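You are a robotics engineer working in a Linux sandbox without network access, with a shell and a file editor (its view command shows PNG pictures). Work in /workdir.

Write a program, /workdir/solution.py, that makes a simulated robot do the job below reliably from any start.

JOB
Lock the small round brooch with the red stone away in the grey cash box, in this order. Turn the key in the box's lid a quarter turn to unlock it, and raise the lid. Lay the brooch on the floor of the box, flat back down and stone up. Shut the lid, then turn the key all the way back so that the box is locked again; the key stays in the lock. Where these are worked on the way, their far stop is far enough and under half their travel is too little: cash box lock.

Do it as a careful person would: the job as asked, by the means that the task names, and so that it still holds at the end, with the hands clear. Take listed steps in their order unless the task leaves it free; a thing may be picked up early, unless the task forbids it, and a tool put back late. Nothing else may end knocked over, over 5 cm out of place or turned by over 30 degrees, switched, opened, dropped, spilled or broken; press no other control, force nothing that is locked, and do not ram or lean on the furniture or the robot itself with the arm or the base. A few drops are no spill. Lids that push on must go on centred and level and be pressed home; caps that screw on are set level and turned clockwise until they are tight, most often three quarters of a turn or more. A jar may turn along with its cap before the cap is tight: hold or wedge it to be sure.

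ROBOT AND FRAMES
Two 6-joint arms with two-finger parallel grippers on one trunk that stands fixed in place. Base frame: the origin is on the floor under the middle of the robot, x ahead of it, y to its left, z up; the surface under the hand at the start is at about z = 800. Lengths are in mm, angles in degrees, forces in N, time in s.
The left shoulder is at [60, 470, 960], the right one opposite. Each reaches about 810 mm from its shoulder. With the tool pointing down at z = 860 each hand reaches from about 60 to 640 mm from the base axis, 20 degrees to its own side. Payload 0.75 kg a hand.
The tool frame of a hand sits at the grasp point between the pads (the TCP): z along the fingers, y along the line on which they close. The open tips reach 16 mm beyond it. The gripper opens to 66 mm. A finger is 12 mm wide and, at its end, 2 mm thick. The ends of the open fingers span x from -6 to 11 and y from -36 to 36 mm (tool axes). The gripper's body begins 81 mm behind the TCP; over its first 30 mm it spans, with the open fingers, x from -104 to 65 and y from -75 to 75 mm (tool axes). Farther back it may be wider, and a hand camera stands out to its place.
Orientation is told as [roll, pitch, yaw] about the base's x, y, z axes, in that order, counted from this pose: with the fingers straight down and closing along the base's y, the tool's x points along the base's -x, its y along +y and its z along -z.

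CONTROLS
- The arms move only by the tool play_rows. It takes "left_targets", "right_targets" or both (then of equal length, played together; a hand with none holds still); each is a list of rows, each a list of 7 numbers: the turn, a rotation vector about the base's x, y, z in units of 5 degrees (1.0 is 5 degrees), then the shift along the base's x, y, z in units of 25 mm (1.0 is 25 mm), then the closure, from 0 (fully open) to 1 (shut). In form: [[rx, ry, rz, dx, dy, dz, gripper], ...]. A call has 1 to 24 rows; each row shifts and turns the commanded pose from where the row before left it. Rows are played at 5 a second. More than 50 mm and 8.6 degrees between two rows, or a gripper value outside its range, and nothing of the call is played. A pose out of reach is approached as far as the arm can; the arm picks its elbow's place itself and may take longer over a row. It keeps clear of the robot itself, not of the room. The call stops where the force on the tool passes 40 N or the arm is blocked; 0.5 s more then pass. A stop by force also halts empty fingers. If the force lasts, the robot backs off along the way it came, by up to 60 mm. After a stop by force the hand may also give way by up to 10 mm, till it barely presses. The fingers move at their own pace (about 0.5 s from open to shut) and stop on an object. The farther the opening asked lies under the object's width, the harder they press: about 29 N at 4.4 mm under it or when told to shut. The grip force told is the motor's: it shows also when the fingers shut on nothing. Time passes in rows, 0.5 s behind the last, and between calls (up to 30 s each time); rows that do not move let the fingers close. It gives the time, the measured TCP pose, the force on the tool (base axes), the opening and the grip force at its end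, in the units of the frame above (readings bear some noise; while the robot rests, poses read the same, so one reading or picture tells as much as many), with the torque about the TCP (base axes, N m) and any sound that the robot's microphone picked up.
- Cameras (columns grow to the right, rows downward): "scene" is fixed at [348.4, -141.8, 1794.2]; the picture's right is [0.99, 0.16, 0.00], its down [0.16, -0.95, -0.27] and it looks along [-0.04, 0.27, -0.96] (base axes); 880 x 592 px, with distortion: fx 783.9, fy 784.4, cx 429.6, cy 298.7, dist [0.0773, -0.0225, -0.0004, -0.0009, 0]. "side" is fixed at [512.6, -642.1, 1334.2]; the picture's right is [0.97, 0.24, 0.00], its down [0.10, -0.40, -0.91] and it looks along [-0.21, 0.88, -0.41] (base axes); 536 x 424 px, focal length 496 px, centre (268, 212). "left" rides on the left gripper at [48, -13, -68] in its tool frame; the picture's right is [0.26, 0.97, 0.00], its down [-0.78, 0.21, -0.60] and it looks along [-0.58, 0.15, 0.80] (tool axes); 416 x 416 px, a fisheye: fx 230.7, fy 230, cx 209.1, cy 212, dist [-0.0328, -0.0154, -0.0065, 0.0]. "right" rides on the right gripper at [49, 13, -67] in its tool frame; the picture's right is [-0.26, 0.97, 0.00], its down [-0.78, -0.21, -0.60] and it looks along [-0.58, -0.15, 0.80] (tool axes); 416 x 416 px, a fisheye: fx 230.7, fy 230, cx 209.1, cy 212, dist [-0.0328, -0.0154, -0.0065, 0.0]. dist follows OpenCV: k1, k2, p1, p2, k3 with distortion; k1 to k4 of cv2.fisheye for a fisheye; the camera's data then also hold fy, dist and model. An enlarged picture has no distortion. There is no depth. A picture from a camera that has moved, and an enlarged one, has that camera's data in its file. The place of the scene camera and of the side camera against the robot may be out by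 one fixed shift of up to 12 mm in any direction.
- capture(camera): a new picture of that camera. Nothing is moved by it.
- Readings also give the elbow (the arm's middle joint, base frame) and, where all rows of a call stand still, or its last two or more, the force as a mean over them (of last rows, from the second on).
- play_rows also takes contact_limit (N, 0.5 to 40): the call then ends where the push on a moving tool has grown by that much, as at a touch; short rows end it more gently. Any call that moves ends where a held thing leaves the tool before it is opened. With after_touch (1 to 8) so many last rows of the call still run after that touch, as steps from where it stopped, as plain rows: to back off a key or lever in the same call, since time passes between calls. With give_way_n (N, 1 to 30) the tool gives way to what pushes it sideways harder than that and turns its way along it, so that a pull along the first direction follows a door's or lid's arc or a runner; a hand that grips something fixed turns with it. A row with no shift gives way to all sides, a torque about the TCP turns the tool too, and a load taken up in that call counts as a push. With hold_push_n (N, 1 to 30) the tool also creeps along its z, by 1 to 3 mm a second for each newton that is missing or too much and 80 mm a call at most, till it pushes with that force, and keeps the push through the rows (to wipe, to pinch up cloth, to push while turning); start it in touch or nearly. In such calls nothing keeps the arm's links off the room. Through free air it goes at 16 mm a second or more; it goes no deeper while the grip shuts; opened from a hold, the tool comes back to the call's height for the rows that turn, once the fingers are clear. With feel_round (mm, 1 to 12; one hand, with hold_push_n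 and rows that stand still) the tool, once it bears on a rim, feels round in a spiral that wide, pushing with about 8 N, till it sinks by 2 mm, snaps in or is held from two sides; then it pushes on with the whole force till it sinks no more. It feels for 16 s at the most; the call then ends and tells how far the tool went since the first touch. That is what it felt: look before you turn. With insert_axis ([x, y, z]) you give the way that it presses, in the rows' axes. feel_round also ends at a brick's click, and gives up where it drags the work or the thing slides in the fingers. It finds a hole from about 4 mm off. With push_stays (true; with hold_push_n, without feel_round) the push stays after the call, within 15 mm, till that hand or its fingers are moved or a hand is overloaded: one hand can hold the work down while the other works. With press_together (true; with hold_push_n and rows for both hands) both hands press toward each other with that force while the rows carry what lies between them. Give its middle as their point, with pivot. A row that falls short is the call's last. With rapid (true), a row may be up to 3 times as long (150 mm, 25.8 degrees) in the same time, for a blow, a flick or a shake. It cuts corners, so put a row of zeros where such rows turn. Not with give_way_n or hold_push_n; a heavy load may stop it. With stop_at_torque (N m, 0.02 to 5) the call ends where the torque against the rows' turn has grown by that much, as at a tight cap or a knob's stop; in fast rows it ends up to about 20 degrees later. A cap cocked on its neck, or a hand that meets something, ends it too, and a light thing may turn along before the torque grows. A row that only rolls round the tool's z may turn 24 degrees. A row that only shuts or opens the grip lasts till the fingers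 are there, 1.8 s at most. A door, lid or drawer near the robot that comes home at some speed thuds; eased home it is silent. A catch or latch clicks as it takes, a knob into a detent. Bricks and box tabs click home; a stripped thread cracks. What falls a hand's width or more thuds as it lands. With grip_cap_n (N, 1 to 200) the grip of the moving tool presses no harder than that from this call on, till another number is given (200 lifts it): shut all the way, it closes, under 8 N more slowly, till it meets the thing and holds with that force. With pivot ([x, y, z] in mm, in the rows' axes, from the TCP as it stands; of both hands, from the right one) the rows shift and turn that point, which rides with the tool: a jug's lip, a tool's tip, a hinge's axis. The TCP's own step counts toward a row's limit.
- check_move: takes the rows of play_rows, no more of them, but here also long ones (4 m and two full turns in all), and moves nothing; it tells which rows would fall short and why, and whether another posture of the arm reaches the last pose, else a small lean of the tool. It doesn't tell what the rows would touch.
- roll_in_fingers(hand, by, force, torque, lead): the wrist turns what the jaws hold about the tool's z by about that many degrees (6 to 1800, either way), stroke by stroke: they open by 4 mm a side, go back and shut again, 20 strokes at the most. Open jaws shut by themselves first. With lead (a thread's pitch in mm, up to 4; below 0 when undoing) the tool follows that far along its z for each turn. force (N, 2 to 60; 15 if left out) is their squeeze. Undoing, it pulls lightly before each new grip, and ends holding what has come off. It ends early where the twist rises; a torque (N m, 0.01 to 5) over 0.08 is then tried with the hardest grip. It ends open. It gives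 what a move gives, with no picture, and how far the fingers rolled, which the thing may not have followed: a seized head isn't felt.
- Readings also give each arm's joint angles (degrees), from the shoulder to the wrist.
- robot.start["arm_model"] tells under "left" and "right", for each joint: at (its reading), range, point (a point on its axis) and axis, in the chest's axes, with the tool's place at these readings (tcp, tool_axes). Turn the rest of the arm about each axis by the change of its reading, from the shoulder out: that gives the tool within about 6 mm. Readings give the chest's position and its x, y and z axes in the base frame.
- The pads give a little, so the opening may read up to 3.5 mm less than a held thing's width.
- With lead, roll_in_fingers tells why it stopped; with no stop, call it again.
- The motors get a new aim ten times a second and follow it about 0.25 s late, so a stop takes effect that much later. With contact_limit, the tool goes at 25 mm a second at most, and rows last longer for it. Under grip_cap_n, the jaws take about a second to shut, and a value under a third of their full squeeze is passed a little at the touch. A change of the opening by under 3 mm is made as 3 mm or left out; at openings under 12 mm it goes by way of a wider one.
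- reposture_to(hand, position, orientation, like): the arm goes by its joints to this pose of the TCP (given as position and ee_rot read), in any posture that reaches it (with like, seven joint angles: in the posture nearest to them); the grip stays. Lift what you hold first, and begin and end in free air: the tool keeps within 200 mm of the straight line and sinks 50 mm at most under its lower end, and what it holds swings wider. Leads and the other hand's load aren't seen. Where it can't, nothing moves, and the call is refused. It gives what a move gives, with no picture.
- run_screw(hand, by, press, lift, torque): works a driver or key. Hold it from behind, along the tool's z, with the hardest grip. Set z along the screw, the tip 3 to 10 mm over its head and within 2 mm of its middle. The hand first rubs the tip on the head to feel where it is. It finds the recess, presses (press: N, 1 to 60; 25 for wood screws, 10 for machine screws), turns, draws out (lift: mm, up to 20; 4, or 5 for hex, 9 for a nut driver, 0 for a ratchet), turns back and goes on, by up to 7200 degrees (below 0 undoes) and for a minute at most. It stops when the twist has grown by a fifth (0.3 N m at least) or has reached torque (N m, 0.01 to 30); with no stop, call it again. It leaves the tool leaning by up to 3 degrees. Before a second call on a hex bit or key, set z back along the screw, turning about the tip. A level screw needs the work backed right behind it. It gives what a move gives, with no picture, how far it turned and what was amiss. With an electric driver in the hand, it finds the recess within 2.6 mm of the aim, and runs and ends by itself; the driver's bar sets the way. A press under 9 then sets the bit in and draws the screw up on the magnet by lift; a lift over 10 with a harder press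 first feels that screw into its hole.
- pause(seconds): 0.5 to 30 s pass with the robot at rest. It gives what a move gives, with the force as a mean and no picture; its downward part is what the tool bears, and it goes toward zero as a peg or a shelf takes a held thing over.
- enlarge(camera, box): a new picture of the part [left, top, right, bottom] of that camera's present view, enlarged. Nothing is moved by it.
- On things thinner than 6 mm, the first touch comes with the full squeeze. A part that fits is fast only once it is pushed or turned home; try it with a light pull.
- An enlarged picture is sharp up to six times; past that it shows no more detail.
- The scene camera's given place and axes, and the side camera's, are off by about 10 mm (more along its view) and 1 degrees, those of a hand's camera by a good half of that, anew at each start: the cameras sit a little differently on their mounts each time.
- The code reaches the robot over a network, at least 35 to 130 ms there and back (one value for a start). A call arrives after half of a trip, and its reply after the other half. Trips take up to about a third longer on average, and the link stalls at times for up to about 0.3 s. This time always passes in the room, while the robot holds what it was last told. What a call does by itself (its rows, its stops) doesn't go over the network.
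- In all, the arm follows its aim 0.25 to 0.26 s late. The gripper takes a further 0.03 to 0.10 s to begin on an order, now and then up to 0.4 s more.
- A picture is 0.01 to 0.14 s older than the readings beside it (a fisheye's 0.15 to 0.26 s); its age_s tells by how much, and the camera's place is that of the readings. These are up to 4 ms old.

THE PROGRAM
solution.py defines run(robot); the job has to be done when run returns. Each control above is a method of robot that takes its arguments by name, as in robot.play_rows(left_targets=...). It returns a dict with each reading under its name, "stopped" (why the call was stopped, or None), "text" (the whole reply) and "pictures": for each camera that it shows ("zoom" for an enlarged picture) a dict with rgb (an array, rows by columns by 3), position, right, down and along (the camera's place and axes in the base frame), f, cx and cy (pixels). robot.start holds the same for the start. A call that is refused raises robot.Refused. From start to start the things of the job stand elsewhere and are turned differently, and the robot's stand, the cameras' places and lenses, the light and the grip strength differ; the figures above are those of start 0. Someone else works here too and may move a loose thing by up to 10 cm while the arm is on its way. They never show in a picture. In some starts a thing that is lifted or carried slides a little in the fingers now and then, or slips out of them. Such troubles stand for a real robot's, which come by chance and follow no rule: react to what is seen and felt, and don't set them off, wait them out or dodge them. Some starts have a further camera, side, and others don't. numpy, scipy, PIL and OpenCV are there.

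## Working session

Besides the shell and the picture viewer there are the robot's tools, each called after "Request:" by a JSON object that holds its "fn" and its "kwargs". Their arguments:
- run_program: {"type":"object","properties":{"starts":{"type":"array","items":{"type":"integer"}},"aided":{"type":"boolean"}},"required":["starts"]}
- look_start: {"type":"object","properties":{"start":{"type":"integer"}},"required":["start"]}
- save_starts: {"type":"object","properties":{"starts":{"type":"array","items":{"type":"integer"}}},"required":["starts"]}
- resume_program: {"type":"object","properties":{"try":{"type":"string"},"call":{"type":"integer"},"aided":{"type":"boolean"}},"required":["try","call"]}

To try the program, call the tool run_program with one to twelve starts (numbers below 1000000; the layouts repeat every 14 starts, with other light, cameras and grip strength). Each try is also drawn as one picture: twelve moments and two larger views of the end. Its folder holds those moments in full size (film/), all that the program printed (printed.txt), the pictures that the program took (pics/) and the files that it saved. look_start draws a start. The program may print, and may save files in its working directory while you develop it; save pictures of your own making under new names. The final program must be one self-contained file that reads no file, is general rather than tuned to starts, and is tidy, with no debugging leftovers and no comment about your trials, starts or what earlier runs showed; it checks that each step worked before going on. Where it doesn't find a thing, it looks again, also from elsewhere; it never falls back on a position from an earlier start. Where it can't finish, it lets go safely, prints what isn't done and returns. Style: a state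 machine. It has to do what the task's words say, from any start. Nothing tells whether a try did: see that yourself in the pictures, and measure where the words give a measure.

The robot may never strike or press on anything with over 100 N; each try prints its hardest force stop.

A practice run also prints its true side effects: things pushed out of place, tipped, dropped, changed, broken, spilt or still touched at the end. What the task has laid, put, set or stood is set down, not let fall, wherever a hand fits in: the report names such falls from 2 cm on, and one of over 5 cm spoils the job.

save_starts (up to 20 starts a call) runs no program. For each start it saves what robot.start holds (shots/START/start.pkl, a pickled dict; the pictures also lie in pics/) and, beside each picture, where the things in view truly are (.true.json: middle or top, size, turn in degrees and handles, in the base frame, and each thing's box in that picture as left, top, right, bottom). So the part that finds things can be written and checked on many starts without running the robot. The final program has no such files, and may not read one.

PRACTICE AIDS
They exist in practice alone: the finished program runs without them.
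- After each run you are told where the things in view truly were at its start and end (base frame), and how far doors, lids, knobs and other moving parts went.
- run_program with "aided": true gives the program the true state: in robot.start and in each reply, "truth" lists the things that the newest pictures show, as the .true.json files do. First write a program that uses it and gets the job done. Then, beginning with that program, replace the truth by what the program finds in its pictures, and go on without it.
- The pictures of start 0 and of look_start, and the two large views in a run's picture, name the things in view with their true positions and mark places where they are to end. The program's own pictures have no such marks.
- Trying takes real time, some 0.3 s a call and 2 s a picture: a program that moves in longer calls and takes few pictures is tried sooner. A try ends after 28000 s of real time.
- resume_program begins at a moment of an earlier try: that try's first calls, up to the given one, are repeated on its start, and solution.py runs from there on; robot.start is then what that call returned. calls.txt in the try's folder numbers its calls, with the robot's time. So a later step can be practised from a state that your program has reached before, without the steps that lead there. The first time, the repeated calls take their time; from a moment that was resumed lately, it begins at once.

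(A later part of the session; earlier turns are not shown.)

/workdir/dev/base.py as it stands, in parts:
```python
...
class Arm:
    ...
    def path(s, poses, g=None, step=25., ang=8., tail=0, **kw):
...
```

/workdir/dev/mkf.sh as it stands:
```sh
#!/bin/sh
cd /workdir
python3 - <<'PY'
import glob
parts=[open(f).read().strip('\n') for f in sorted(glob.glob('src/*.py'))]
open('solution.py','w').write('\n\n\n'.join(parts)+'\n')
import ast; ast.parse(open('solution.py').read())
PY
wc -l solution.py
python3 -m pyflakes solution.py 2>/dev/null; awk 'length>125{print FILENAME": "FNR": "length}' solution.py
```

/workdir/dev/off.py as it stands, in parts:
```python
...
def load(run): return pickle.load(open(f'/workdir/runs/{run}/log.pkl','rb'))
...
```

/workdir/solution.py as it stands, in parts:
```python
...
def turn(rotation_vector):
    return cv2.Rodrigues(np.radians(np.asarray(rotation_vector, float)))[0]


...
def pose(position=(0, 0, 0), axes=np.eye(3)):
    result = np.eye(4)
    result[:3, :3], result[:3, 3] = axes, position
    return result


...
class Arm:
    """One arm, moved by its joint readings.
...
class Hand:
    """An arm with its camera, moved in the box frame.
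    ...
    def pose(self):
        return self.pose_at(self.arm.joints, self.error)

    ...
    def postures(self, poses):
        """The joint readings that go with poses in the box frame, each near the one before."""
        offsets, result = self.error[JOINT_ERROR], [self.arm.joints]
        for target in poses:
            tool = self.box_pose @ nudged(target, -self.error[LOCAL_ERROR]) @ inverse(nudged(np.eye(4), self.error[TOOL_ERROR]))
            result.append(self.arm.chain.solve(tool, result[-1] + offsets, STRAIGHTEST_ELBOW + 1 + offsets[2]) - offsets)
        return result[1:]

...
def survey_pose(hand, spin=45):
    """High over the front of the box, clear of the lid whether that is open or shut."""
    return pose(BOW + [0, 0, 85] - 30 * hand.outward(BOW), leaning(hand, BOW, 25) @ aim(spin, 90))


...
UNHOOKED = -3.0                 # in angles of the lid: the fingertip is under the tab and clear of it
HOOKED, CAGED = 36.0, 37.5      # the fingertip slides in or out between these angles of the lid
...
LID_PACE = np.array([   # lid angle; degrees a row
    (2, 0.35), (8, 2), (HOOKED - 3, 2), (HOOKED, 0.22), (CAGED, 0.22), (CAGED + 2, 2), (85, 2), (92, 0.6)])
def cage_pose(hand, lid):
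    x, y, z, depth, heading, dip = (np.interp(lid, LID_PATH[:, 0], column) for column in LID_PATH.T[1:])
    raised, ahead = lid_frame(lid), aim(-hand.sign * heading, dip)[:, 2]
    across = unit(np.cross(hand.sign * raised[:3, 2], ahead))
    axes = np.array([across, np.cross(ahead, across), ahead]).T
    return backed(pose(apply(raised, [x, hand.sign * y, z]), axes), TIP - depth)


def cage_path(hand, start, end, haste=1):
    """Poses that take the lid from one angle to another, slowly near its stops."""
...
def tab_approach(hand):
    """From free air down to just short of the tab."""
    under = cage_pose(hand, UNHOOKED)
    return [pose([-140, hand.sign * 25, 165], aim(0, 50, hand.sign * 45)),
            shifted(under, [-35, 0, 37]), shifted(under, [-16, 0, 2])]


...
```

```bash
cd /workdir && cat src/20_camera.py src/22_edges.py src/24_fingers.py src/26_box.py src/28_scene.py
```

```text
# ---------------------------------------------------------------- pictures

class Picture:
    """A camera's picture with its lens. `frame` is the camera's pose as the robot tells it."""

    def __init__(self, data):
        self.rgb = np.asarray(data["rgb"], np.float32)
        self.frame = pose(data["position"], turn(rotvec(np.array([data["right"], data["down"], data["along"]]).T)))
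        self.focal = vec(data["f"], data.get("fy", data["f"]))
        self.centre = vec(data["cx"], data["cy"]) - 0.5
        self.fisheye = data.get("model") == "fisheye"
        self.dist = np.array(data.get("dist", np.zeros(5)), float)
        self.size = vec(*self.rgb.shape[1::-1])
        logs = np.log(cv2.GaussianBlur(self.rgb, (0, 0), 0.8) + 8)
        self.light = logs.mean(axis=2)
        self.warmth = logs[..., 0] - logs[..., 2]
        self.redness = logs[..., 0] - logs[..., 1]

    def project(self, points):
        """Pixels of points given in the camera's axes; NaN where the lens can't show them."""
        points = np.asarray(points, float)
        across = np.maximum(np.linalg.norm(points[..., :2], axis=-1), 1e-9)
        angle = np.arctan2(across, points[..., 2])
        k = self.dist
        if self.fisheye:
            radius = angle * np.polyval([k[3], k[2], k[1], k[0], 1], angle ** 2)
        else:
            radius = np.tan(angle) * np.polyval([k[4], k[1], k[0], 1], np.tan(angle) ** 2)
        radius = np.where(angle < (1.2 if self.fisheye else 1.0), radius, np.nan)
        return self.centre + self.focal * points[..., :2] * (radius / across)[..., None]

    def rays(self, pixels):
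        """Unit directions of pixels in the camera's axes."""
        flat = ((np.asarray(pixels, float) - self.centre) / self.focal).reshape(-1, 1, 2)
        undistort = cv2.fisheye.undistortPoints if self.fisheye else cv2.undistortPoints
        flat = undistort(flat, np.eye(3), self.dist).reshape(np.shape(pixels))
        return unit(np.concatenate([flat, np.ones_like(flat[..., :1])], axis=-1))

    def shows(self, pixels, margin, hidden=None):
        inside = ((pixels >= margin) & (pixels <= self.size - 1 - margin)).all(axis=-1)
        if self.fisheye:
            inside &= np.linalg.norm(pixels - self.centre, axis=-1) < 0.96 * self.focal[0] - margin
        return inside if hidden is None else inside & (sample(hidden, pixels) == 0)


def capture(robot, camera):
    return Picture(robot.capture(camera=camera)["pictures"][camera])


def sample(image, pixels):
    flat = np.nan_to_num(pixels, nan=-9).astype(np.float32).reshape(-1, pixels.shape[-2], 2)
    values = cv2.remap(image, flat, None, cv2.INTER_LINEAR, borderMode=cv2.BORDER_REPLICATE)
    return values.reshape(pixels.shape[:-1] + image.shape[2:])



def strokes(start, end, spacing):
    """Short pieces (n, 2, 3) along a straight edge: a point, and one a little further on."""
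    start, end = np.asarray(start, float), np.asarray(end, float)
    count = max(2, round(np.linalg.norm(end - start) / spacing))
    points = start + np.outer((np.arange(count) + 0.5) / count, end - start)
    return np.stack([points, points + 0.3 * unit(end - start)], axis=1)


def ring_strokes(frame, radius, count):
    """The same along a circle about the z of `frame`."""
    angles = np.linspace(0, 2 * np.pi, count, endpoint=False)[:, None] + [0, 0.02]
    return apply(frame, radius * np.stack([np.cos(angles), np.sin(angles), 0 * angles], axis=-1))


def stroke_pixels(picture, pieces):
    """Where pieces of edge lie in the picture, and their normals there (to the left of their way)."""
    ends = picture.project(pieces)
    along = unit(ends[..., 1, :] - ends[..., 0, :] + 1e-9)
    return ends[..., 0, :], along[..., ::-1] * [1, -1]


def edge_strength(picture, pixels, normals, offsets, sided):
    """How sharply light and colour change across each piece, at these offsets from it.

    For a `sided` piece, only a change toward more light on the normal's side counts.
    """
    spots = pixels[:, None] + offsets[:, None] * normals[:, None]
    along = normals[:, None, ::-1] * [1, -1]
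    before, after = (sum(sample(picture.rgb, spots + side * normals[:, None] + slide * along)
                         for slide in (-1.5, 0, 1.5)) / 3 for side in (-1.2, 1.2))
    mean, change = (before + after) / 2, after - before
    level = mean.mean(axis=2) + 15
    light = change.mean(axis=2) / level
    colour = (change - light[..., None] * mean) @ vec(2, 0, -2) / level
    return np.where(sided[:, None], np.maximum(light, 0), np.hypot(light, colour))


def match_edges(picture, pixels, normals, reach, sided):
    """For each piece, the offset of the likeliest edge within `reach` pixels, and its strength."""
    offsets = np.arange(-reach - 1, reach + 1.01, 0.5)
    strength = edge_strength(picture, pixels, normals, offsets, sided)
    before, middle, after = strength[:, :-2], strength[:, 1:-1], strength[:, 2:]
    peaks = np.where((middle >= before) & (middle > after), middle, 0)
    best = np.argmax(np.minimum(peaks, 0.35) * np.exp(-(offsets[1:-1] / reach) ** 2), axis=1)
    at = np.arange(len(pixels)), best
    fine = 0.25 * (after[at] - before[at]) / (2 * middle[at] - before[at] - after[at] + 1e-6)
    return offsets[1:-1][best] + np.clip(fine, -0.5, 0.5), peaks[at]


Fit = namedtuple("Fit", "state seen found certainty")


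def fit_edges(picture, place, sided, state, spread, reaches, hidden=None, rounding=0.0):
    """Adjust `state` until the edge pieces `place(state)` lie on edges of the picture.

    `spread` is how far each number of the state is expected to lie from zero, `rounding` how far
    an edge may lie from its piece. The result tells which pieces are in view, which lie on an
    edge, and the picture's information matrix.
    """
    state = np.array(state, float)
    for reach in reaches:
        pieces = place(state)
        pixels, normals = stroke_pixels(picture, pieces)
        seen = picture.shows(pixels, 4, hidden) & np.isfinite(normals).all(axis=1)
        if seen.sum() < 4:
            return Fit(state, seen, np.zeros_like(seen), np.zeros((len(state),) * 2))
        pixels, normals = pixels[seen], normals[seen]
        offsets, strength = match_edges(picture, pixels, normals, reach, sided[seen])
        slopes = np.nan_to_num([((picture.project(place(state + 0.01 * step)[seen, 0]) - pixels) * normals).sum(axis=1)
                                for step in np.eye(len(state))]).T / 0.01
        slack = np.hypot(1, rounding * picture.focal[0] / np.linalg.norm(pieces[seen, 0], axis=1))
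        offsets, slopes = offsets / slack, slopes / slack[:, None]
        trust = np.clip((strength - 0.04) / 0.12, 0, 1)
        step = np.zeros(len(state))
        for tolerance in np.geomspace(reach, max(reach / 6, 0.7), 6):
            weights = trust / (1 + ((offsets - slopes @ step) / tolerance) ** 2) ** 2 / (1 + tolerance) ** 2
            certainty = slopes.T * weights @ slopes
            step = np.linalg.solve(certainty + np.diag(spread ** -2.0),
                                   slopes.T @ (weights * offsets) - state / spread ** 2)
        state += step
    found = seen.copy()
    found[seen] = (np.abs(offsets - slopes @ step) < 1.2) & (strength > 0.07)
    return Fit(state, seen, found, certainty)

# ---------------------------------------------------------------- the hand in its own camera

FINGER_MIDDLE = 3.5         # the fingers sit this far along the tool's x from the wrist's roll axis
# Places on a finger: across it from its middle, outward from the gap, and the tool's z.
FINGER_OUTLINE = [((12.1, 18.2, -20), (4.75, 2.15, 16), 3.0), ((4, 0.1, 16), (-4, 0.1, 16), 1.3),
                  ((-4.75, 0.1, 16), (-18.1, 3.9, -20), 3.0), ((-18.1, 3.9, -20), (-28.1, 6.7, -48), 3.0)]
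FINGER_WEDGE = [(x * side, out, z) for side in (-1, 1)
                for x, out, z in [(5, 0, 16), (5, 2.2, 16), (15, 25, -36), (24, 5.5, -36)]]
FINGER_ROOT = [(x * side, out, z) for side in (-1, 1)
               for x, out, z in [(24, 5.5, -36), (15, 28, -34), (16, 38, -42), (16, 40, -85), (34, 7, -85), (32, 7, -56)]]


def on_finger(places, side, opening):
    return (np.array(places, float) + [FINGER_MIDDLE, opening / 2, 0]) * [1, side, 1]


def finger_strokes(opening):
    """The fingers' outline, directed so that the pictured normals point outward."""
    return np.concatenate([strokes(*on_finger([start, end], side, opening)[::-side], spacing)
                           for side in (-1, 1) for start, end, spacing in FINGER_OUTLINE])


def finger_mask(picture, mount, opening):
    mask = np.zeros(picture.light.shape, np.uint8)
    for side in (-1, 1):
        for part in (FINGER_WEDGE, FINGER_ROOT):
            corners = on_finger(part, side, opening)
            points = corners[:, None, None] + np.linspace(0, 1, 9)[:, None] * (corners - corners[:, None])[:, :, None]
            pixels = picture.project(apply(inverse(mount), points.reshape(-1, 3)))
            pixels = pixels[np.isfinite(pixels[:, 0])].round().astype(np.int32)
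            if len(pixels) > 2:
                cv2.fillConvexPoly(mask, cv2.convexHull(pixels), 1)
    return cv2.dilate(mask, np.ones((7, 7), np.uint8)).astype(np.float32)


def find_mount(picture, told, opening):
    """Where the camera truly sits on the hand, from the outline of the dark fingers; or None."""
    outline = apply(inverse(told), finger_strokes(opening))
    sideways = np.arange(-13, 13.1)
    shifts = np.stack(np.meshgrid(sideways, sideways, np.arange(-28, 28.1, 2)), axis=-1).reshape(-1, 3)
    normals = stroke_pixels(picture, outline[::2])[1]
    pixels = picture.project(outline[::2, 0] - shifts[:, None])
    contrast = sample(picture.light, pixels + 2.5 * normals) - sample(picture.light, pixels - 2.5 * normals)
    state = np.r_[shifts[np.argmax(np.clip(contrast, -0.3, 0.7).mean(axis=1))], 0, 0, 0]
    fit = fit_edges(picture, lambda s: apply(inverse(nudged(np.eye(4), s)), outline), np.zeros(len(outline), bool),
                    state, vec(5, 5, 10, 0.3, 0.3, 0.3), (6, 4, 3, 2))
    return told @ nudged(np.eye(4), fit.state) if fit.found.sum() > 0.75 * max(fit.seen.sum(), 60) else None


# ---------------------------------------------------------------- the cash box

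TABLE = 800.0               # height of the table top in the base frame
BODY = vec(-85, -125, 0), vec(85, 125, 61.5)
LID = vec(-85.3, -125.5, 62.3), vec(85.5, 125.5, 83.5)
TAB = vec(-95, -35, 63.5), vec(-85, 35, 68)
LABEL = [vec(-85, 35, 20), vec(-85, -35, 20), vec(-85, -35, 40), vec(-85, 35, 40)]
HINGE = vec(87, 0, 61)
LOCK = vec(-55, 0, 85.7)
BARREL_RADIUS, COLLAR_RADIUS = 7.7, 12.0
BOW = vec(-55, 0, 106)      # middle of the key's round grip
BOW_RADII = vec(11.5, 11.5, 2.5)
BOX_FLOOR, WALL = 4.0, 2.0  # thicknesses
ROUNDING = 0.4              # of the box's edges
LID_SHUT, LID_OPEN = 0.0, 100.0
LOCKED, UNLOCKED = 0.0, 90.0    # the key turns clockwise from where its bow lies along the hinge


def lid_frame(angle):
    """Takes places on the shut lid to where they are with the lid raised by `angle`."""
    rotation = turn([0, angle, 0])
    return pose(HINGE - rotation @ HINGE, rotation)


def bow_frame(angle):
    """The key's bow on the shut lid: x down, z through the disc."""
    return pose(BOW, turn([0, 0, -angle]) @ turn([0, 90, 0]))


def cuboid_strokes(low, high, spacing):
    corners = np.array([[(low, high)[i >> axis & 1][axis] for axis in range(3)] for i in range(8)])
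    return np.concatenate([strokes(corners[i], corners[i | 1 << axis], spacing)
                           for i in range(8) for axis in range(3) if not i >> axis & 1])


BODY_EDGES = cuboid_strokes(*BODY, 6)
LID_EDGES = np.concatenate([cuboid_strokes(*LID, 5), cuboid_strokes(*TAB, 6),
                            ring_strokes(pose(LOCK), BARREL_RADIUS, 24), ring_strokes(pose(LOCK), COLLAR_RADIUS, 12)])
LABEL_EDGES = np.concatenate([strokes(LABEL[i - 1], LABEL[i], 4 if i % 2 else 1.5) for i in range(4)])


def behind(points, eye, low, high):
    """Which points a cuboid hides from the eye."""
    way = points - eye + 1e-9
    near, far = np.sort([(low + 0.3 - eye) / way, (high - 0.3 - eye) / way], axis=0)
    return np.maximum(near.max(axis=-1), 0) < np.minimum(far.min(axis=-1), 1)


def hidden_by_box(points, eye, lid):
    to_lid = inverse(lid_frame(lid))
    on_lid = apply(to_lid, points), apply(to_lid, eye)
    return behind(points, eye, *BODY) | behind(*on_lid, *LID) | behind(*on_lid, *TAB)


def bow_outline(eye):
    """The outline of the dark, lens-shaped bow, in its own frame, as seen from `eye` in that frame."""
    toward = unit(eye / BOW_RADII)
    across = unit(np.cross(toward, [0, 0, 1]))
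    return ring_strokes(pose(axes=np.array([np.cross(toward, across), across, -toward]).T), 1, 40) * BOW_RADII


class BoxOutline:
    """The edges of the box that show from one place."""

    def __init__(self, eye, lid, key):
        def showing(pieces, frame=np.eye(4)):
            return pieces[~hidden_by_box(apply(frame, pieces[:, 0]), eye, lid)]

        on_key = lid_frame(lid) @ bow_frame(key)
        self.body = showing(BODY_EDGES)
        self.label = showing(LABEL_EDGES[unit(eye - LABEL_EDGES[:, 0])[:, 0] < -0.2])
        self.lid = showing(LID_EDGES if lid > 2 else LID_EDGES[LID_EDGES[:, 0, 2] > LID[0][2]], lid_frame(lid))
        if lid <= 2:
            self.body = self.body[self.body[:, 0, 2] < BODY[1][2]]
        self.bow = showing(bow_outline(apply(inverse(on_key), eye)), on_key)
        self.part = np.repeat(["body", "label", "lid", "bow"], [len(p) for p in (self.body, self.label, self.lid, self.bow)])
        self.sided = np.isin(self.part, ["label", "bow"])

    def pieces(self, lid, key):
        raised = lid_frame(lid)
        return np.concatenate([self.body, self.label, apply(raised, self.lid), apply(raised @ bow_frame(key), self.bow)])


class Sighting:
    """The box fitted to a picture: the pose of what carries the camera, in the box frame, and the lid's and key's angles."""

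    def __init__(self, picture, mount, expected, spread, start, reach, hidden):
        carrier, lid, key = expected
        state = start
        for reaches in ((reach, reach * 0.7, reach * 0.45), (5, 3, 2)):
            outline = BoxOutline((nudged(carrier, state) @ mount)[:3, 3], lid + state[6], key + state[7])

            def place(s):
                return apply(inverse(nudged(carrier, s) @ mount), outline.pieces(lid + s[6], key + s[7]))

            fit = fit_edges(picture, place, outline.sided, state, spread, reaches, hidden, ROUNDING)
            state = fit.state
        self.pose, self.lid, self.key = nudged(carrier, state), lid + state[6], key + state[7]
        self.fit, self.outline = fit, outline
        self.share = fit.found.sum() / max(fit.seen.sum(), 1)
        self.merit = fit.found.sum() * self.share - 0.5 * np.sum((state / spread) ** 2)


def sight_box(picture, mount, expected, spread, hidden=None, tries=12):
    """The best of several fits, begun at scattered states round the expected one."""
    starts = np.random.default_rng(0).normal(size=(tries, 8)) * spread
    starts[:2] = 0
    return max((Sighting(picture, mount, expected, spread, start, 18 if i else 7, hidden) for i, start in enumerate(starts)),
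               key=lambda sighting: sighting.merit)


def plan_view(picture, camera, low, high, height, step, hidden=None):
    """Where a level grid of places lies in the picture: the places, their pixels, and which of them show."""
    x, y = np.meshgrid(np.arange(low[0], high[0], step), np.arange(low[1], high[1], step))
    places = np.stack([x, y, np.full(x.shape, height)], axis=-1).astype(float)
    pixels = picture.project(apply(inverse(camera), places))
    return places, pixels, picture.shows(pixels, 2, hidden)


def area_mean(image, valid, kernel):
    """The mean of the valid part of the image under the kernel, wherever the kernel is put."""
    total, count = (cv2.filter2D(layer.astype(np.float32), -1, kernel.astype(np.float32), borderType=cv2.BORDER_CONSTANT)
                    for layer in (image * valid, valid))
    return np.where(count > 0.4 * kernel.sum(), total / np.maximum(count, 1), np.nan)


def peaks(score, apart, count):
    """The indices of the highest separate peaks."""
    score = np.nan_to_num(score, nan=-9).astype(np.float32)
    tops = np.argwhere((score >= cv2.dilate(score, np.ones((apart, apart), np.uint8))) & (score > -9))
    return [tuple(top) for top in tops[np.argsort(-score[tuple(tops.T)])[:count]]]


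def find_box(picture, lid, hidden=None):
    """The box's pose in the base frame, or None: a grey oblong on the wood that has the box's edges."""
    step = 5
    places, pixels, valid = plan_view(picture, picture.frame, (150, -600), (900, 600), TABLE + LID[1][2], step, hidden)
    warmth = sample(picture.warmth, pixels)
    around = np.stack(np.meshgrid(*[np.arange(-200, 201, step)] * 2), axis=-1)
    yaws, scores = np.arange(-45, 46, 5), []
    for yaw in yaws:
        local = around @ turn([0, 0, yaw])[:2, :2]
        outside = (np.abs(local) - LID[1][:2]).max(axis=-1)
        sides = [area_mean(warmth, valid, (sign * local[..., axis] > LID[1][axis] + 5) & (outside < 45))
                 for axis in (0, 1) for sign in (-1, 1)]
        scores.append(np.sort(sides, axis=0)[:3].mean(axis=0) - area_mean(warmth, valid, outside < 0))
    scores = np.nan_to_num(scores, nan=-9)
    best, merit, tilt = None, 0, 3 if picture.fisheye else 0.5
    for at in peaks(scores.max(axis=0), 9, 5):
        guess = pose([*places[at][:2], TABLE], turn([0, 0, yaws[scores.argmax(axis=0)[at]]]))
        seen = sight_box(picture, inverse(guess) @ picture.frame, (np.eye(4), lid, LOCKED),
                         vec(12, 12, 20, tilt, tilt, 4, 0.01, 0.01), hidden)
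        if seen.share > 0.7 and seen.fit.found.mean() > 0.4 and seen.merit > merit:
            x, y, _, _, _, yaw = difference(guess @ inverse(seen.pose), np.eye(4))
            best, merit = pose([x, y, TABLE], turn([0, 0, yaw])), seen.merit
    return best


def read_key(picture, camera, hidden):
    """The key's angle in the shut lid, from the outline of its bow; None if the bow isn't seen."""
    def outline(angle, slip):
        bow = inverse(shifted(camera, slip)) @ bow_frame(angle)
        return apply(bow, bow_outline(inverse(bow)[:3, 3]))

    sided, readings = np.ones(len(outline(0, 0)), bool), []
    for guess in np.arange(0, UNLOCKED + 1, 10):
        fit = fit_edges(picture, lambda s: outline(guess + s[0], s[1:]), sided, np.zeros(4), vec(15, 1, 1, 1), (4, 3, 2, 2), hidden)
        pixels, normals = stroke_pixels(picture, outline(guess + fit.state[0], fit.state[1:]))
        contrast = sample(picture.light, pixels + normals) - sample(picture.light, pixels - normals)
        if fit.found.sum() > 0.5 * max(fit.seen.sum(), 0.7 * len(sided)):
            readings.append((contrast[fit.seen].mean(), guess + fit.state[0]))
    return max(readings)[1] if readings else None


# ---------------------------------------------------------------- the brooch

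BROOCH_RADIUS, STONE_RADIUS, STONE_HEIGHT = 22.0, 9.0, 9.5


def over_floor(place):
    return (np.abs(place[:2]) < BODY[1][:2]).all()


def find_brooch(picture, camera, hidden=None):
    """Where the brooch lies stone up, on the table or in the open box: a red spot in a dark ring. Or None."""
    step = 1.5
    places, pixels, valid = plan_view(picture, camera, (-330, -330), (100, 330), STONE_HEIGHT, step, hidden)
    redness, light = sample(picture.redness, pixels), sample(picture.light, pixels)
    radius = np.hypot(*np.meshgrid(*[np.arange(-21, 21.1, step)] * 2))
    stone, ring = radius < STONE_RADIUS - 2, (radius > STONE_RADIUS + 4) & (radius < BROOCH_RADIUS - 3)
    score = area_mean(redness, valid, stone) - area_mean(redness, valid, ring)
    score -= np.maximum(area_mean(light, valid, ring) - area_mean(light, valid, stone) - 0.1, 0)
    for at in peaks(score, 9, 1):
        if score[at] > 0.35:
            near = valid & (np.linalg.norm(places - places[at], axis=-1) < STONE_RADIUS + 5)
            red = near & (redness > np.percentile(redness[near], 90) - score[at] / 2)
            spot, eye = places[red].mean(axis=0), camera[:3, 3]
            ground = BOX_FLOOR * over_floor(spot)
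            return np.r_[(spot + (eye - spot) * ground / (eye - spot)[2])[:2], ground]
    return None


def find_clutter(picture, camera, hidden, place):
    """The places round the brooch whose colour is not that of the bare ground."""
    places, pixels, valid = plan_view(picture, camera, place - 60, place + 60, place[2] + STONE_HEIGHT, 3, hidden)
    valid &= np.linalg.norm((places - place)[..., :2], axis=-1) > BROOCH_RADIUS + 7
    warmth = sample(picture.warmth, pixels)[valid]
    return places[valid][np.abs(warmth - np.median(warmth)) > 0.3]
```

```bash
cd /workdir && cat dev/wrap.py dev/log.py | head -150; ls runs/038_start94 | head -30; grep -n -i "thud" runs/03[0-8]_start*/{dbg,trace,calls}.txt | head -20
```

```text
def show(P,S,M,mask=None,k=1.5,gamma=.8):
    im=cv2.resize((255*(P.rgb/255)**gamma).astype(np.uint8),None,fx=k,fy=k,interpolation=cv2.INTER_CUBIC)
    px=P.project(apply(inverse(S.pose@M),S.outline.pieces(S.lid,S.key)[:,0]))
    for pts,col in ((px[S.fit.found],(0,255,0)),(px[S.fit.seen&~S.fit.found],(255,0,0))):
        for p in pts:
            if np.isfinite(p).all(): cv2.circle(im,(int(((p[0]+.5)*k-.5)*16),int(((p[1]+.5)*k-.5)*16)),12,col,-1,cv2.LINE_AA,4)
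    return im
_sight_box = sight_box; _last = {'all': []}; _n = [0]
def sight_box(picture, mount, *a, **k):
    S = _sight_box(picture, mount, *a, **k); _last['all'].append((S, a)); return S
_look = Hand.look
def look(self, view, *a, **k):
    before = self.pose; _last['all'] = []; r = _look(self, view, *a, **k); _n[0] += 1
    S, a = max(_last['all'], key=lambda x: x[0].share + (x[0].lid == r))
    cv2.imwrite('look%03d.jpg' % _n[0], show(view[0], S, self.mount)[..., ::-1])
    hook = 'hook ' + f1(apply(inverse(lid_frame(S.lid)) @ self.pose, [FINGER_MIDDLE, -self.sign * self.arm.opening / 2, TIP])) if 10 < S.lid < 50 else ''
    dbg('  look%03d' % _n[0], 'BAD' if r is None else 'ok ', S.fit.found.sum(), '%.2f' % S.share, 'at', f1(self.pose[:3, 3]), 'innov', f1(difference(S.pose, before)[:3]), 'lid %.1f' % S.lid, hook, tr(self.arm.reply))
    LOG.append(dict(n=_n[0], data=view[0].data, mount=self.mount, expected=a[0], spread=a[1], opening=self.arm.opening, pose=self.pose, q=self.arm.joints, state=_last.get('state'), truth=self.arm.reply.get('truth'), side=self.arm.side))
    return r
Hand.look = look
_note = Arm.note
def note(self, reply):
    self.reply = reply; self.force = reply[self.side + '_wrist_force']
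    odd = [reply.get('stopped'), reply.get('heard')] + [k for k in reply if 'reach' in k]
    if any(odd): dbg('  !!', reply['clock'], [str(x)[:75] for x in odd], 'F', f1(self.force))
    _note(self, reply)
Arm.note = note
_pinit = Picture.__init__
def pinit(self, data): _pinit(self, data); self.data = data
Picture.__init__ = pinit
import functools
def _wrap(name):
    f = getattr(Job, name)
    @functools.wraps(f)
    def g(self, *a, **k):
        _last['state'] = name; _last['job'] = self
        dbg('==', name, self.hand.arm.reply['clock'] if self.hand else '')
        try: return f(self, *a, **k)
        except Stopped: raise
        except Exception as e: dbg('  SETBACK', e); raise
    setattr(Job, name, g)
for _name in 'locate survey change_hands unlock lock raise_lid seek_brooch turn_brooch_over pick_brooch lay_brooch shut_lid recover finish give_up'.split():
    if hasattr(Job, _name): _wrap(_name)
def _truebrooch():
    r = _last['job'].hand.arm.reply; b, c = thing(r, 'brooch'), thing(r, 'cash box')
    return f1(turn([0, 0, -90 - c['yaw']]) @ (vec(*b['centre']) - c['centre']) + [0, 0, 30]) if b and c else ''
_fb = find_brooch
def find_brooch(*a, **k):
    r = _fb(*a, **k); dbg('  brooch', r, 'true', _truebrooch()); return r
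_pg = plan_grasp
def plan_grasp(hand, place, clutter, *a, **k):
    r = _pg(hand, place, clutter, *a, **k); dbg('  plan', r, 'clutter', len(clutter)); return r
_rk = read_key
def read_key(*a, **k):
    r = _rk(*a, **k); dbg('  read_key', r and round(r, 1)); return r
_so = Arm.set_opening
def set_opening(self, o, *a, **k):
    r = _so(self, o, *a, **k); H = _last['job'].hand
    dbg('  opening %.1f ->' % o, self.opening, 'sq', self.squeeze, 'tips', f1(apply(H.pose, [FINGER_MIDDLE, 0, TIP])), 'lean %.0f' % np.degrees(np.arccos(-H.pose[2, 2])), 'q', ' '.join('%.0f' % x for x in self.joints)); return r
Arm.set_opening = set_opening
_bw = Hand.nudge
def nudge(self, shift, spin=0):
    _bw(self, shift, spin)
    if abs(spin) > 2: dbg('  roll %.0f' % spin, 'bow', f1(apply(inverse(self.pose), BOW)), 'open', self.arm.opening, 'sq', self.arm.squeeze, tr(self.arm.reply))
Hand.nudge = nudge
def run(robot):
    try: Job(robot).run()
    finally: dump()
_trace = open('trace.txt', 'w'); _play = Arm.play
def play(self, commands, *a, **k):
    try: _play(self, commands, *a, **k)
    finally:
        H = _last['job'].hand
        print('%5.1f' % self.reply['clock'], _last['state'][:6], 'n%d' % len(commands), 'lead', f1((self.command_joints - self.joints)[:5]), 'q3 %.0f' % self.joints[2], 'tips', f1(apply(H.pose, [0, 0, TIP])), 'F', ' '.join('%.0f' % x for x in self.force), file=_trace, flush=True)
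Arm.play = play

import pickle
np.set_printoptions(precision=1, suppress=True, linewidth=200)
LOG = []
def keep(tag, r, **kw):
    LOG.append((tag, dict(r, **kw))); return r
def dump(): pickle.dump(LOG, open('log.pkl', 'wb'))
def thing(r, name):
    for t in r.get('truth') or []:
        if t['name'] == name and 'centre' in t: return t
def f2(v): return ' '.join('%5.2f' % x for x in v)
def f1(v): return ' '.join('%5.1f' % x for x in v)
def tr(r):
    t = lambda n: thing(r, n) or {}
    if not r.get('truth'): return ''
    return "| %s %s %s %s" % (t("cash box lock").get("now"), t("cash box lid").get("now"), t("cash box").get("centre", [0])[:2], t("cash box").get("yaw"))
_out = open('dbg.txt', 'w')
def dbg(*a):
    print(*a, file=_out, flush=True)
calls.txt
dbg.txt
film
film.png
log.pkl
look001.jpg
look002.jpg
look003.jpg
look004.jpg
look005.jpg
look006.jpg
look007.jpg
look008.jpg
look009.jpg
look010.jpg
look011.jpg
look012.jpg
look013.jpg
look014.jpg
look015.jpg
look016.jpg
look017.jpg
look018.jpg
look019.jpg
look020.jpg
pics
printed.txt
solution.py
trace.txt
runs/032_start10/dbg.txt:65:  !! 168.0 ['None', 'thud'] F   2.5  -5.1  -2.3
runs/033_start94/dbg.txt:52:  !! 147.8 ['None', 'thud'] F  19.6 -20.3   3.7
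runs/034_start70/dbg.txt:38:  !! 70.3 ['None', 'thud'] F -13.8  16.9  -3.7
runs/034_start71/dbg.txt:46:  !! 84.8 ['None', 'thud'] F -11.9  -9.5  -2.0
runs/036_start76/dbg.txt:59:  !! 113.0 ['None', 'thud'] F   3.8  -3.5   4.9
runs/036_start76/dbg.txt:134:  !! 292.1 ['None', 'thud'] F   8.8 -11.7  -4.4
runs/038_start94/dbg.txt:53:  !! 147.5 ['None', 'thud'] F  -2.6   9.1   4.9
```

```bash
cd /workdir && cat runs/038_start94/dbg.txt | cut -c1-220 | head -120
```

```text
== locate 
== survey 1.7
  look001 ok  258 0.93 at -82.2  13.5 194.1 innov  -8.2  -8.4   3.0 lid 0.0  | 0.0 -0.0 [546.0, 20.0] -90.0
  read_key 0.1
== unlock 9.7
  look002 ok  142 0.86 at -64.6  10.4 148.3 innov  -0.5  -0.3  -1.2 lid 0.0  | 0.0 -0.0 [546.0, 20.0] -90.0
  look003 ok  116 0.82 at -57.4   5.6 109.4 innov   0.2   0.3  -0.3 lid -0.0  | 0.0 -0.0 [546.0, 20.0] -90.0
  opening 17.4 -> 17.0 sq 0.0 tips -54.2  -5.0 100.7 lean 15 q 46 50 40 1 75 135
  opening 9.4 -> 10.0 sq 0.0 tips -53.0  -5.1  99.4 lean 15 q 46 50 40 0 74 135
  opening 10.9 -> 10.0 sq 0.1 tips -53.1  -5.3  99.0 lean 15 q 46 50 40 1 74 135
  roll 24 bow   0.2  -0.5   5.8 open 10.3 sq 0.4 | 6.2 -0.0 [546.0, 20.0] -90.0
  roll 24 bow  -0.7   0.8  10.2 open 10.7 sq 2.0 | 29.3 -0.0 [546.0, 20.0] -90.0
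  roll 24 bow  -1.4   1.3  11.9 open 10.9 sq 2.9 | 51.1 0.1 [546.0, 20.0] -90.0
  roll 24 bow  -0.8   1.9  10.4 open 10.5 sq 1.4 | 76.2 -0.0 [547.0, 19.0] -90.0
  roll 2 bow  -0.6   2.0  10.4 open 10.7 sq 1.8 | 77.1 -0.0 [547.0, 19.0] -90.0
  roll 2 bow  -0.6   1.9  10.5 open 10.7 sq 1.7 | 79.3 -0.0 [547.0, 19.0] -90.0
  roll 2 bow   1.0   1.9  14.0 open 10.3 sq 0.5 | 83.9 -0.0 [547.0, 19.0] -90.0
  roll 2 bow   1.2   1.8  13.2 open 10.5 sq 2.0 | 85.1 -0.0 [547.0, 19.0] -90.0
  roll 2 bow   0.0   1.2   9.5 open 10.4 sq 0.7 | 90.0 -0.0 [547.0, 19.0] -90.0
  roll 2 bow  -0.6   1.4   9.5 open 10.7 sq 2.2 | 90.0 -0.0 [547.0, 19.0] -90.0
  roll 2 bow  -0.6   1.6   9.6 open 10.7 sq 2.4 | 90.0 -0.0 [547.0, 19.0] -90.0
  roll 2 bow  -0.7   1.6   9.0 open 11.1 sq 3.5 | 90.0 -0.0 [547.0, 19.0] -90.0
  opening 50.0 -> 50.1 sq 0.0 tips -58.2  -1.0  98.4 lean 15 q 46 50 40 0 75 18
  look004 ok  227 0.81 at -64.6   8.7 146.7 innov  -0.4   0.5   0.2 lid 0.0  | 90.0 -0.0 [547.0, 19.0] -90.0
  read_key 87.6
== raise_lid 42.6
  look005 ok  268 0.87 at -136.1  22.6 110.0 innov  -2.6   1.1  -1.6 lid -0.0  | 90.0 -0.0 [547.0, 19.0] -90.0
  look006 ok  250 0.94 at -113.8  16.1  82.1 innov  -0.9  -0.0   0.1 lid -0.0  | 90.0 -0.0 [547.0, 19.0] -90.0
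  look007 ok  249 0.88 at -46.1  18.3 185.5 innov   1.9  -0.5   0.5 lid 35.6 hook -86.5  21.8  59.2 | 90.0 35.2 [547.0, 19.0] -90.0
  look008 ok  220 0.90 at -33.3  18.8 173.4 innov  -4.2   0.6   3.6 lid 36.3 hook -69.4  22.2  54.8 | 90.0 35.7 [550.0, 19.0] -90.0
  opening 60.0 -> 60.1 sq 0.0 tips 139.3 102.6 193.6 lean 67 q 19 48 49 63 43 -78
  look009 ok  154 0.91 at 104.4 162.4 226.7 innov   2.0   2.3  -1.1 lid 100.0  | 90.0 100.0 [550.0, 19.0] -90.0
== seek_brooch 83.9
  look010 ok  272 0.86 at -160.9  16.7 173.6 innov  -1.8  -1.1  -0.2 lid 100.0  | 90.0 100.0 [550.0, 19.0] -90.0
  brooch [-219.9  -83.1    0. ] true -219.0 -81.0   6.0
  plan (np.float64(-15.0), 12) clutter 0
== pick_brooch 86.5
  look011 ok  163 0.85 at -216.1 -86.0  39.3 innov  -1.5  -0.6  -1.9 lid 100.0  | 90.0 100.0 [550.0, 19.0] -90.0
  brooch [-220.6  -80.7    0. ] true -219.0 -81.0   6.0
  plan (np.float64(-30.0), 12) clutter 88
  opening 0.0 -> 42.8 sq 18.1 tips -220.9 -81.5   3.3 lean 12 q 66 55 48 -11 69 54
== lay_brooch 101.5
  look012 ok  126 0.88 at  -1.6  23.4 102.9 innov   2.4  -1.8   0.5 lid 100.0  | 90.0 100.0 [550.0, 19.0] -90.0
  opening 56.0 -> 55.5 sq 0.0 tips  -0.9  19.5   9.1 lean 23 q 39 57 46 9 56 -24
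  look013 ok  122 0.85 at  -1.9  24.5  96.3 innov  -0.1  -1.2  -0.3 lid 100.0  | 90.0 100.0 [550.0, 19.0] -90.0
  brooch [-1.4 18.8  4. ] true  -3.0  22.0  10.0
  plan (np.float64(-60.0), 23) clutter 0
== shut_lid 116.2
  look014 ok  157 0.91 at 104.5 160.8 226.2 innov  -0.5   2.6   0.3 lid 100.0  | 90.0 100.0 [550.0, 19.0] -90.0
  opening 42.0 -> 41.5 sq 0.1 tips 138.8  99.7 196.8 lean 68 q 19 48 49 64 43 -78
  look015 ok  208 0.87 at -29.3  21.0 169.1 innov   1.1   0.7  -1.0 lid 36.5 hook -63.9  24.6  53.4 | 90.0 36.1 [550.0, 19.0] -90.0
  look016 ok  247 0.90 at -45.4  16.5 182.9 innov   0.7  -0.5   0.7 lid 35.3 hook -84.5  20.0  58.8 | 90.0 34.8 [550.0, 19.0] -90.0
  !! 147.5 ['None', 'thud'] F  -2.6   9.1   4.9
  look017 ok  276 0.95 at -132.3  19.5 118.2 innov  -1.4  -0.3   0.6 lid -0.1  | 90.0 -0.0 [550.0, 19.0] -90.0
== lock 152.4
  look018 ok  257 0.92 at -62.6  10.3 149.9 innov   0.9  -0.1  -0.7 lid 0.0  | 90.0 -0.0 [550.0, 19.0] -90.0
  look019 ok  232 0.90 at -58.9   1.3 114.3 innov  -0.1  -0.5  -0.2 lid 0.0  | 90.0 -0.0 [550.0, 19.0] -90.0
  opening 17.6 -> 17.6 sq 0.0 tips -57.3  -2.0  98.7 lean 16 q 46 50 40 -0 74 46
  opening 9.6 -> 9.0 sq 0.1 tips -56.4  -1.3  98.6 lean 16 q 46 51 39 -0 74 46
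  opening 9.9 -> 9.0 sq 0.1 tips -56.4  -1.3  98.6 lean 16 q 46 51 39 -0 74 46
  roll -24 bow   0.9  -0.7   8.9 open 9.8 sq 2.1 | 77.8 -0.0 [550.0, 19.0] -90.0
  roll -24 bow   0.9   0.7  12.6 open 9.5 sq 1.9 | 52.1 0.3 [550.0, 19.0] -90.0
  roll -24 bow  -0.4   1.3  12.4 open 9.4 sq 1.5 | 28.0 -0.0 [551.0, 18.0] -90.0
  roll -24 bow  -1.1  -0.1  11.2 open 9.4 sq 1.2 | 7.4 -0.0 [551.0, 18.0] -90.0
  roll -2 bow  -2.3  -0.3  11.2 open 9.4 sq 1.1 | 3.4 0.0 [551.0, 18.0] -90.0
  roll -2 bow  -3.2  -0.6  12.5 open 9.4 sq 1.3 | 3.1 -0.0 [551.0, 18.0] -90.0
  roll -2 bow  -1.0  -0.5  10.5 open 9.4 sq 1.6 | -0.0 -0.0 [551.0, 18.0] -90.0
  roll -2 bow  -0.7  -0.5  10.3 open 9.8 sq 1.8 | -0.0 -0.0 [551.0, 18.0] -90.0
  roll -2 bow  -0.4  -0.6  10.8 open 10.1 sq 4.4 | -0.0 -0.0 [551.0, 18.0] -90.0
  opening 50.0 -> 50.2 sq 0.1 tips -53.3  -4.8 102.0 lean 16 q 46 50 39 -1 75 156
  look020 ok  130 0.76 at -65.4  12.0 144.1 innov  -1.2   2.2   0.3 lid -0.0  | -0.0 -0.0 [551.0, 18.0] -90.0
  read_key 1.4
== finish 179.5
```

```bash
cd /workdir && grep -n "shut_l" runs/038_start94/trace.txt; sed -n 75,100p runs/038_start94/calls.txt | cut -c1-200; cat dev/x5.py | head -60; grep -n "shut_l" runs/038_start68/trace.txt
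```

```text
52:121.7 shut_l n17 lead  -0.3  -0.3  -1.1   0.5   0.4 q3 66 tips 112.0 145.9 219.7 F -18 3 0
53:124.0 shut_l n7 lead   0.2  -0.5  -0.6   0.3  -0.3 q3 49 tips 139.1  98.7 199.8 F -22 9 -0
54:125.2 shut_l n2 lead   0.1  -0.6  -0.5   0.4  -0.2 q3 49 tips 139.4  98.5 200.0 F -22 8 -1
55:135.6 shut_l n45 lead   0.0  -0.2  -1.6   0.2   0.3 q3 38 tips -22.0  20.3 156.4 F -20 24 -6
56:138.3 shut_l n8 lead   0.1  -3.6   0.1  -0.4  -0.4 q3 43 tips -36.8  16.9 169.4 F 21 -28 3
57:147.5 shut_l n38 lead   0.1  -0.6  -0.3  -0.5   0.2 q3 86 tips -81.8  19.7  73.5 F -3 9 5
58:149.5 shut_l n7 lead   0.3  -2.5  -0.4   0.2   0.3 q3 90 tips -115.9  19.7 111.9 F 8 -15 -8
59:152.4 shut_l n9 lead  -0.2  -2.4  -1.0  -0.0  -0.0 q3 78 tips -130.8  27.9 151.3 F -0 -0 -9
75 135.6 s play_rows
76 135.7 s capture
77 138.3 s play_rows
78 138.3 s capture
79 144.1 s play_rows
80 147.5 s play_rows
81 149.5 s play_rows
82 149.7 s capture
83 152.4 s play_rows
84 155.1 s play_rows
85 155.2 s capture
86 157.3 s play_rows
87 157.4 s capture
88 158.7 s play_rows
89 159.9 s play_rows
90 161.3 s play_rows
91 163.3 s play_rows
92 164.3 s play_rows
93 165.9 s play_rows
94 167.6 s play_rows
95 169.2 s play_rows
96 170.8 s play_rows
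97 171.8 s play_rows
98 172.8 s play_rows
99 173.8 s play_rows
100 174.8 s play_rows
_sw = Job.swing_lid; _cp = cage_pose; _off = [np.zeros(3)]
def cage_pose(hand, lid, extra=0):
    P = _cp(hand, lid); c = vec(FINGER_MIDDLE, -hand.sign * 21, TIP); R = turn(_off[0] + [0, 0, extra])
    return P @ pose(c - R @ c, R)
class Done(Exception): pass
def swing_lid(self, start, end):
    if start != HOOKED: return _sw(self, start, end)
    hand = self.hand
    for y, o, w in [(20, o, w) for w in (4, 5.5) for o in (0, 1, -1, 2, -2, 3)]:
        _off[0] = vec(0, 0, -hand.sign * o); LID_PATH[2:4, 2] = y
        hand.follow(between(hand.pose, cage_pose(hand, HOOKED), 2, 1))
        dbg('y', y, 'offset', o, 'wiggle', w, tr(hand.arm.reply))
        hand.follow([cage_pose(hand, a, w * (-1) ** i * (0 < i < 9)) for i, a in enumerate(np.linspace(HOOKED, CAGED, 11 if w else 8))])
        hand.unsettle_box(20); hand.look(hand.picture(), (CAGED, 0), self.key, 3)
        dbg('tilt %.1f' % np.degrees(np.arcsin(hand.pose[1, 1])))
        hand.follow(between(hand.pose, cage_pose(hand, HOOKED), 3.5, 1))
        hand.unsettle_box(10)
        if hand.look(hand.picture(), (HOOKED, 0), self.key, 3) < 10 or hand.box_pose[0, 3] > 575: break
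    raise Done
Job.swing_lid = swing_lid
def run(robot):
    try: Job(robot).run()
    except Done: pass
52:116.2 shut_l n17 lead  -0.0  -0.1  -1.0   0.5   0.1 q3 70 tips 111.1 147.5 225.3 F -21 2 -0
53:118.7 shut_l n8 lead   0.3  -0.4  -1.2  -0.2  -0.3 q3 57 tips 138.5  98.9 195.1 F -24 8 -1
54:119.8 shut_l n2 lead   0.3  -0.4  -1.1  -0.4  -0.4 q3 57 tips 138.7  98.7 195.1 F -18 6 2
55:130.1 shut_l n45 lead   0.3   0.0  -1.5  -0.4   0.4 q3 57 tips -20.2  18.4 160.2 F -17 21 -6
56:132.7 shut_l n8 lead   0.2  -3.0  -0.2  -0.5  -0.2 q3 61 tips -37.5  17.5 175.8 F 18 -22 2
57:141.8 shut_l n38 lead   0.3   0.1  -0.4   0.0   0.8 q3 97 tips -82.4  16.9  75.3 F 1 -2 5
58:143.8 shut_l n7 lead   0.4  -2.3  -0.3   0.1   0.7 q3 101 tips -117.1  18.4 113.2 F 7 -14 -9
59:146.7 shut_l n9 lead  -0.1  -2.4  -1.2  -0.0   0.3 q3 89 tips -130.2  22.3 152.6 F 0 -2 -8
```

```bash
cd /workdir && dev/mkf.sh && cat > dev/t20.py <<'E'
import pickle, numpy as np, sys, glob
sys.path.insert(0,'/workdir')
exec(open('/workdir/solution.py').read())
np.set_printoptions(precision=2, suppress=True, linewidth=200)
st=pickle.load(open(sorted(glob.glob('/workdir/shots/*/start.pkl'))[0],'rb'))
class R: start=st
for bx,by,yaw in [(550,19,0),(520,60,10),(505,105,-10)]:
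    arm=Arm(R,'left'); H=Hand(arm,pose([bx,by,800],turn([0,0,yaw])))
    arm.joints=H.postures([survey_pose(H),tab_approach(H)[0],tab_approach(H)[1],cage_pose(H,0),cage_pose(H,20),cage_pose(H,HOOKED)])[-1]
    angles=[HOOKED]
    while angles[-1]!=UNHOOKED:
        p=np.interp(angles[-1],*LID_PACE.T); angles.append(np.clip(UNHOOKED,angles[-1]-p,angles[-1]+p))
    Q=H.postures(cage_path(H,HOOKED,UNHOOKED))
    print(bx,by,yaw)
    for i,(a,q) in enumerate(zip(angles,Q)):
        if i%2==0: print(i,round(a,1),q)
E
python3 dev/t20.py
```

```text
1267 solution.py
solution.py: 576: 132
solution.py: 657: 128
550 19 0
0 36.0 [ 52.17  42.3   45.11 -27.22  72.55 -34.22]
2 35.4 [ 52.41  41.68  46.71 -27.96  71.48 -33.36]
4 34.0 [ 53.03  40.28  50.44 -29.88  68.96 -31.13]
6 30.6 [ 54.49  37.8   57.86 -34.82  63.91 -25.58]
8 26.6 [ 56.14  35.95  64.89 -41.29  59.31 -18.44]
10 22.6 [ 57.73  34.99  70.66 -48.43  55.97 -10.63]
12 18.6 [ 59.23  34.78  75.43 -56.05  53.85  -2.31]
14 14.6 [ 60.61  35.25  79.33 -63.87  52.91   6.23]
16 10.6 [ 61.87  36.34  82.44 -71.56  53.09  14.65]
18 6.6 [ 62.97  37.99  84.81 -78.81  54.28  22.61]
20 3.8 [ 63.64  39.45  86.02 -83.45  55.61  27.72]
22 2.3 [ 63.96  40.31  86.52 -85.74  56.46  30.25]
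24 1.5 [ 64.12  40.81  86.75 -86.95  56.95  31.58]
26 0.8 [ 64.26  41.26  86.93 -87.99  57.41  32.73]
28 0.1 [ 64.39  41.73  87.09 -89.01  57.89  33.85]
30 -0.6 [ 64.44  42.02  87.14 -89.34  58.01  34.33]
32 -1.3 [ 64.47  42.26  87.16 -89.49  58.03  34.65]
34 -2.0 [ 64.49  42.51  87.18 -89.64  58.04  34.96]
36 -2.7 [ 64.51  42.76  87.19 -89.79  58.06  35.27]
520 60 10
0 36.0 [ 53.96  33.89  60.03 -31.32  72.66 -20.11]
2 35.4 [ 54.26  33.62  60.97 -32.06  72.06 -19.31]
4 34.0 [ 55.    33.    63.24 -33.98  70.62 -17.23]
6 30.6 [ 56.73  31.94  68.06 -38.7   67.72 -12.09]
8 26.6 [ 58.68  31.34  72.89 -44.51  65.19  -5.71]
10 22.6 [ 60.52  31.37  76.98 -50.53  63.55   0.93]
12 18.6 [ 62.24  31.98  80.39 -56.59  62.77   7.68]
14 14.6 [ 63.82  33.12  83.18 -62.53  62.8   14.37]
16 10.6 [ 65.23  34.76  85.36 -68.22  63.56  20.81]
18 6.6 [ 66.46  36.87  86.95 -73.55  64.98  26.87]
20 3.8 [ 67.2   38.59  87.71 -76.97  66.29  30.78]
22 2.3 [ 67.54  39.57  88.   -78.69  67.07  32.74]
24 1.5 [ 67.72  40.12  88.13 -79.6   67.53  33.77]
26 0.8 [ 67.87  40.62  88.22 -80.39  67.94  34.67]
28 0.1 [ 68.02  41.14  88.29 -81.16  68.36  35.54]
30 -0.6 [ 68.07  41.45  88.31 -81.39  68.44  35.95]
32 -1.3 [ 68.1   41.7   88.32 -81.47  68.42  36.23]
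34 -2.0 [ 68.13  41.96  88.32 -81.56  68.41  36.51]
36 -2.7 [ 68.15  42.22  88.31 -81.64  68.39  36.78]
505 105 -10
0 36.0 [ 47.13  16.81  87.59 -25.54  50.72 -40.93]
2 35.4 [ 47.36  16.49  88.55 -26.46  49.87 -39.94]
4 34.0 [ 47.97  15.74  90.91 -28.93  47.8  -37.25]
6 30.6 [ 49.4   14.33  96.13 -35.64  43.37 -29.96]
8 26.6 [ 51.08  13.31 101.67 -45.27  39.23 -19.51]
10 22.6 [ 52.73  12.99 106.61 -56.78  36.52  -7.05]
12 18.6 [ 54.34  13.38 110.96 -69.51  35.58   6.79]
14 14.6 [ 55.87  14.5  114.71 -82.22  36.56  20.76]
16 10.6 [ 57.28  16.36 117.83 -93.6   39.3   33.57]
18 6.6 [  58.56   18.94  120.27 -102.96   43.47   44.5 ]
20 3.8 [  59.34   21.13  121.56 -108.2    46.96   50.91]
22 2.3 [  59.71   22.4   122.1  -110.58   48.94   53.92]
24 1.5 [  59.91   23.13  122.35 -111.78   50.05   55.46]
26 0.8 [  60.07   23.79  122.55 -112.78   51.05   56.77]
28 0.1 [  60.23   24.47  122.72 -113.73   52.07   58.04]
30 -0.6 [  60.29   24.88  122.78 -114.11   52.42   58.63]
32 -1.3 [  60.32   25.23  122.8  -114.33   52.59   59.05]
34 -2.0 [  60.35   25.58  122.82 -114.56   52.75   59.46]
36 -2.7 [  60.37   25.94  122.83 -114.79   52.92   59.88]
```

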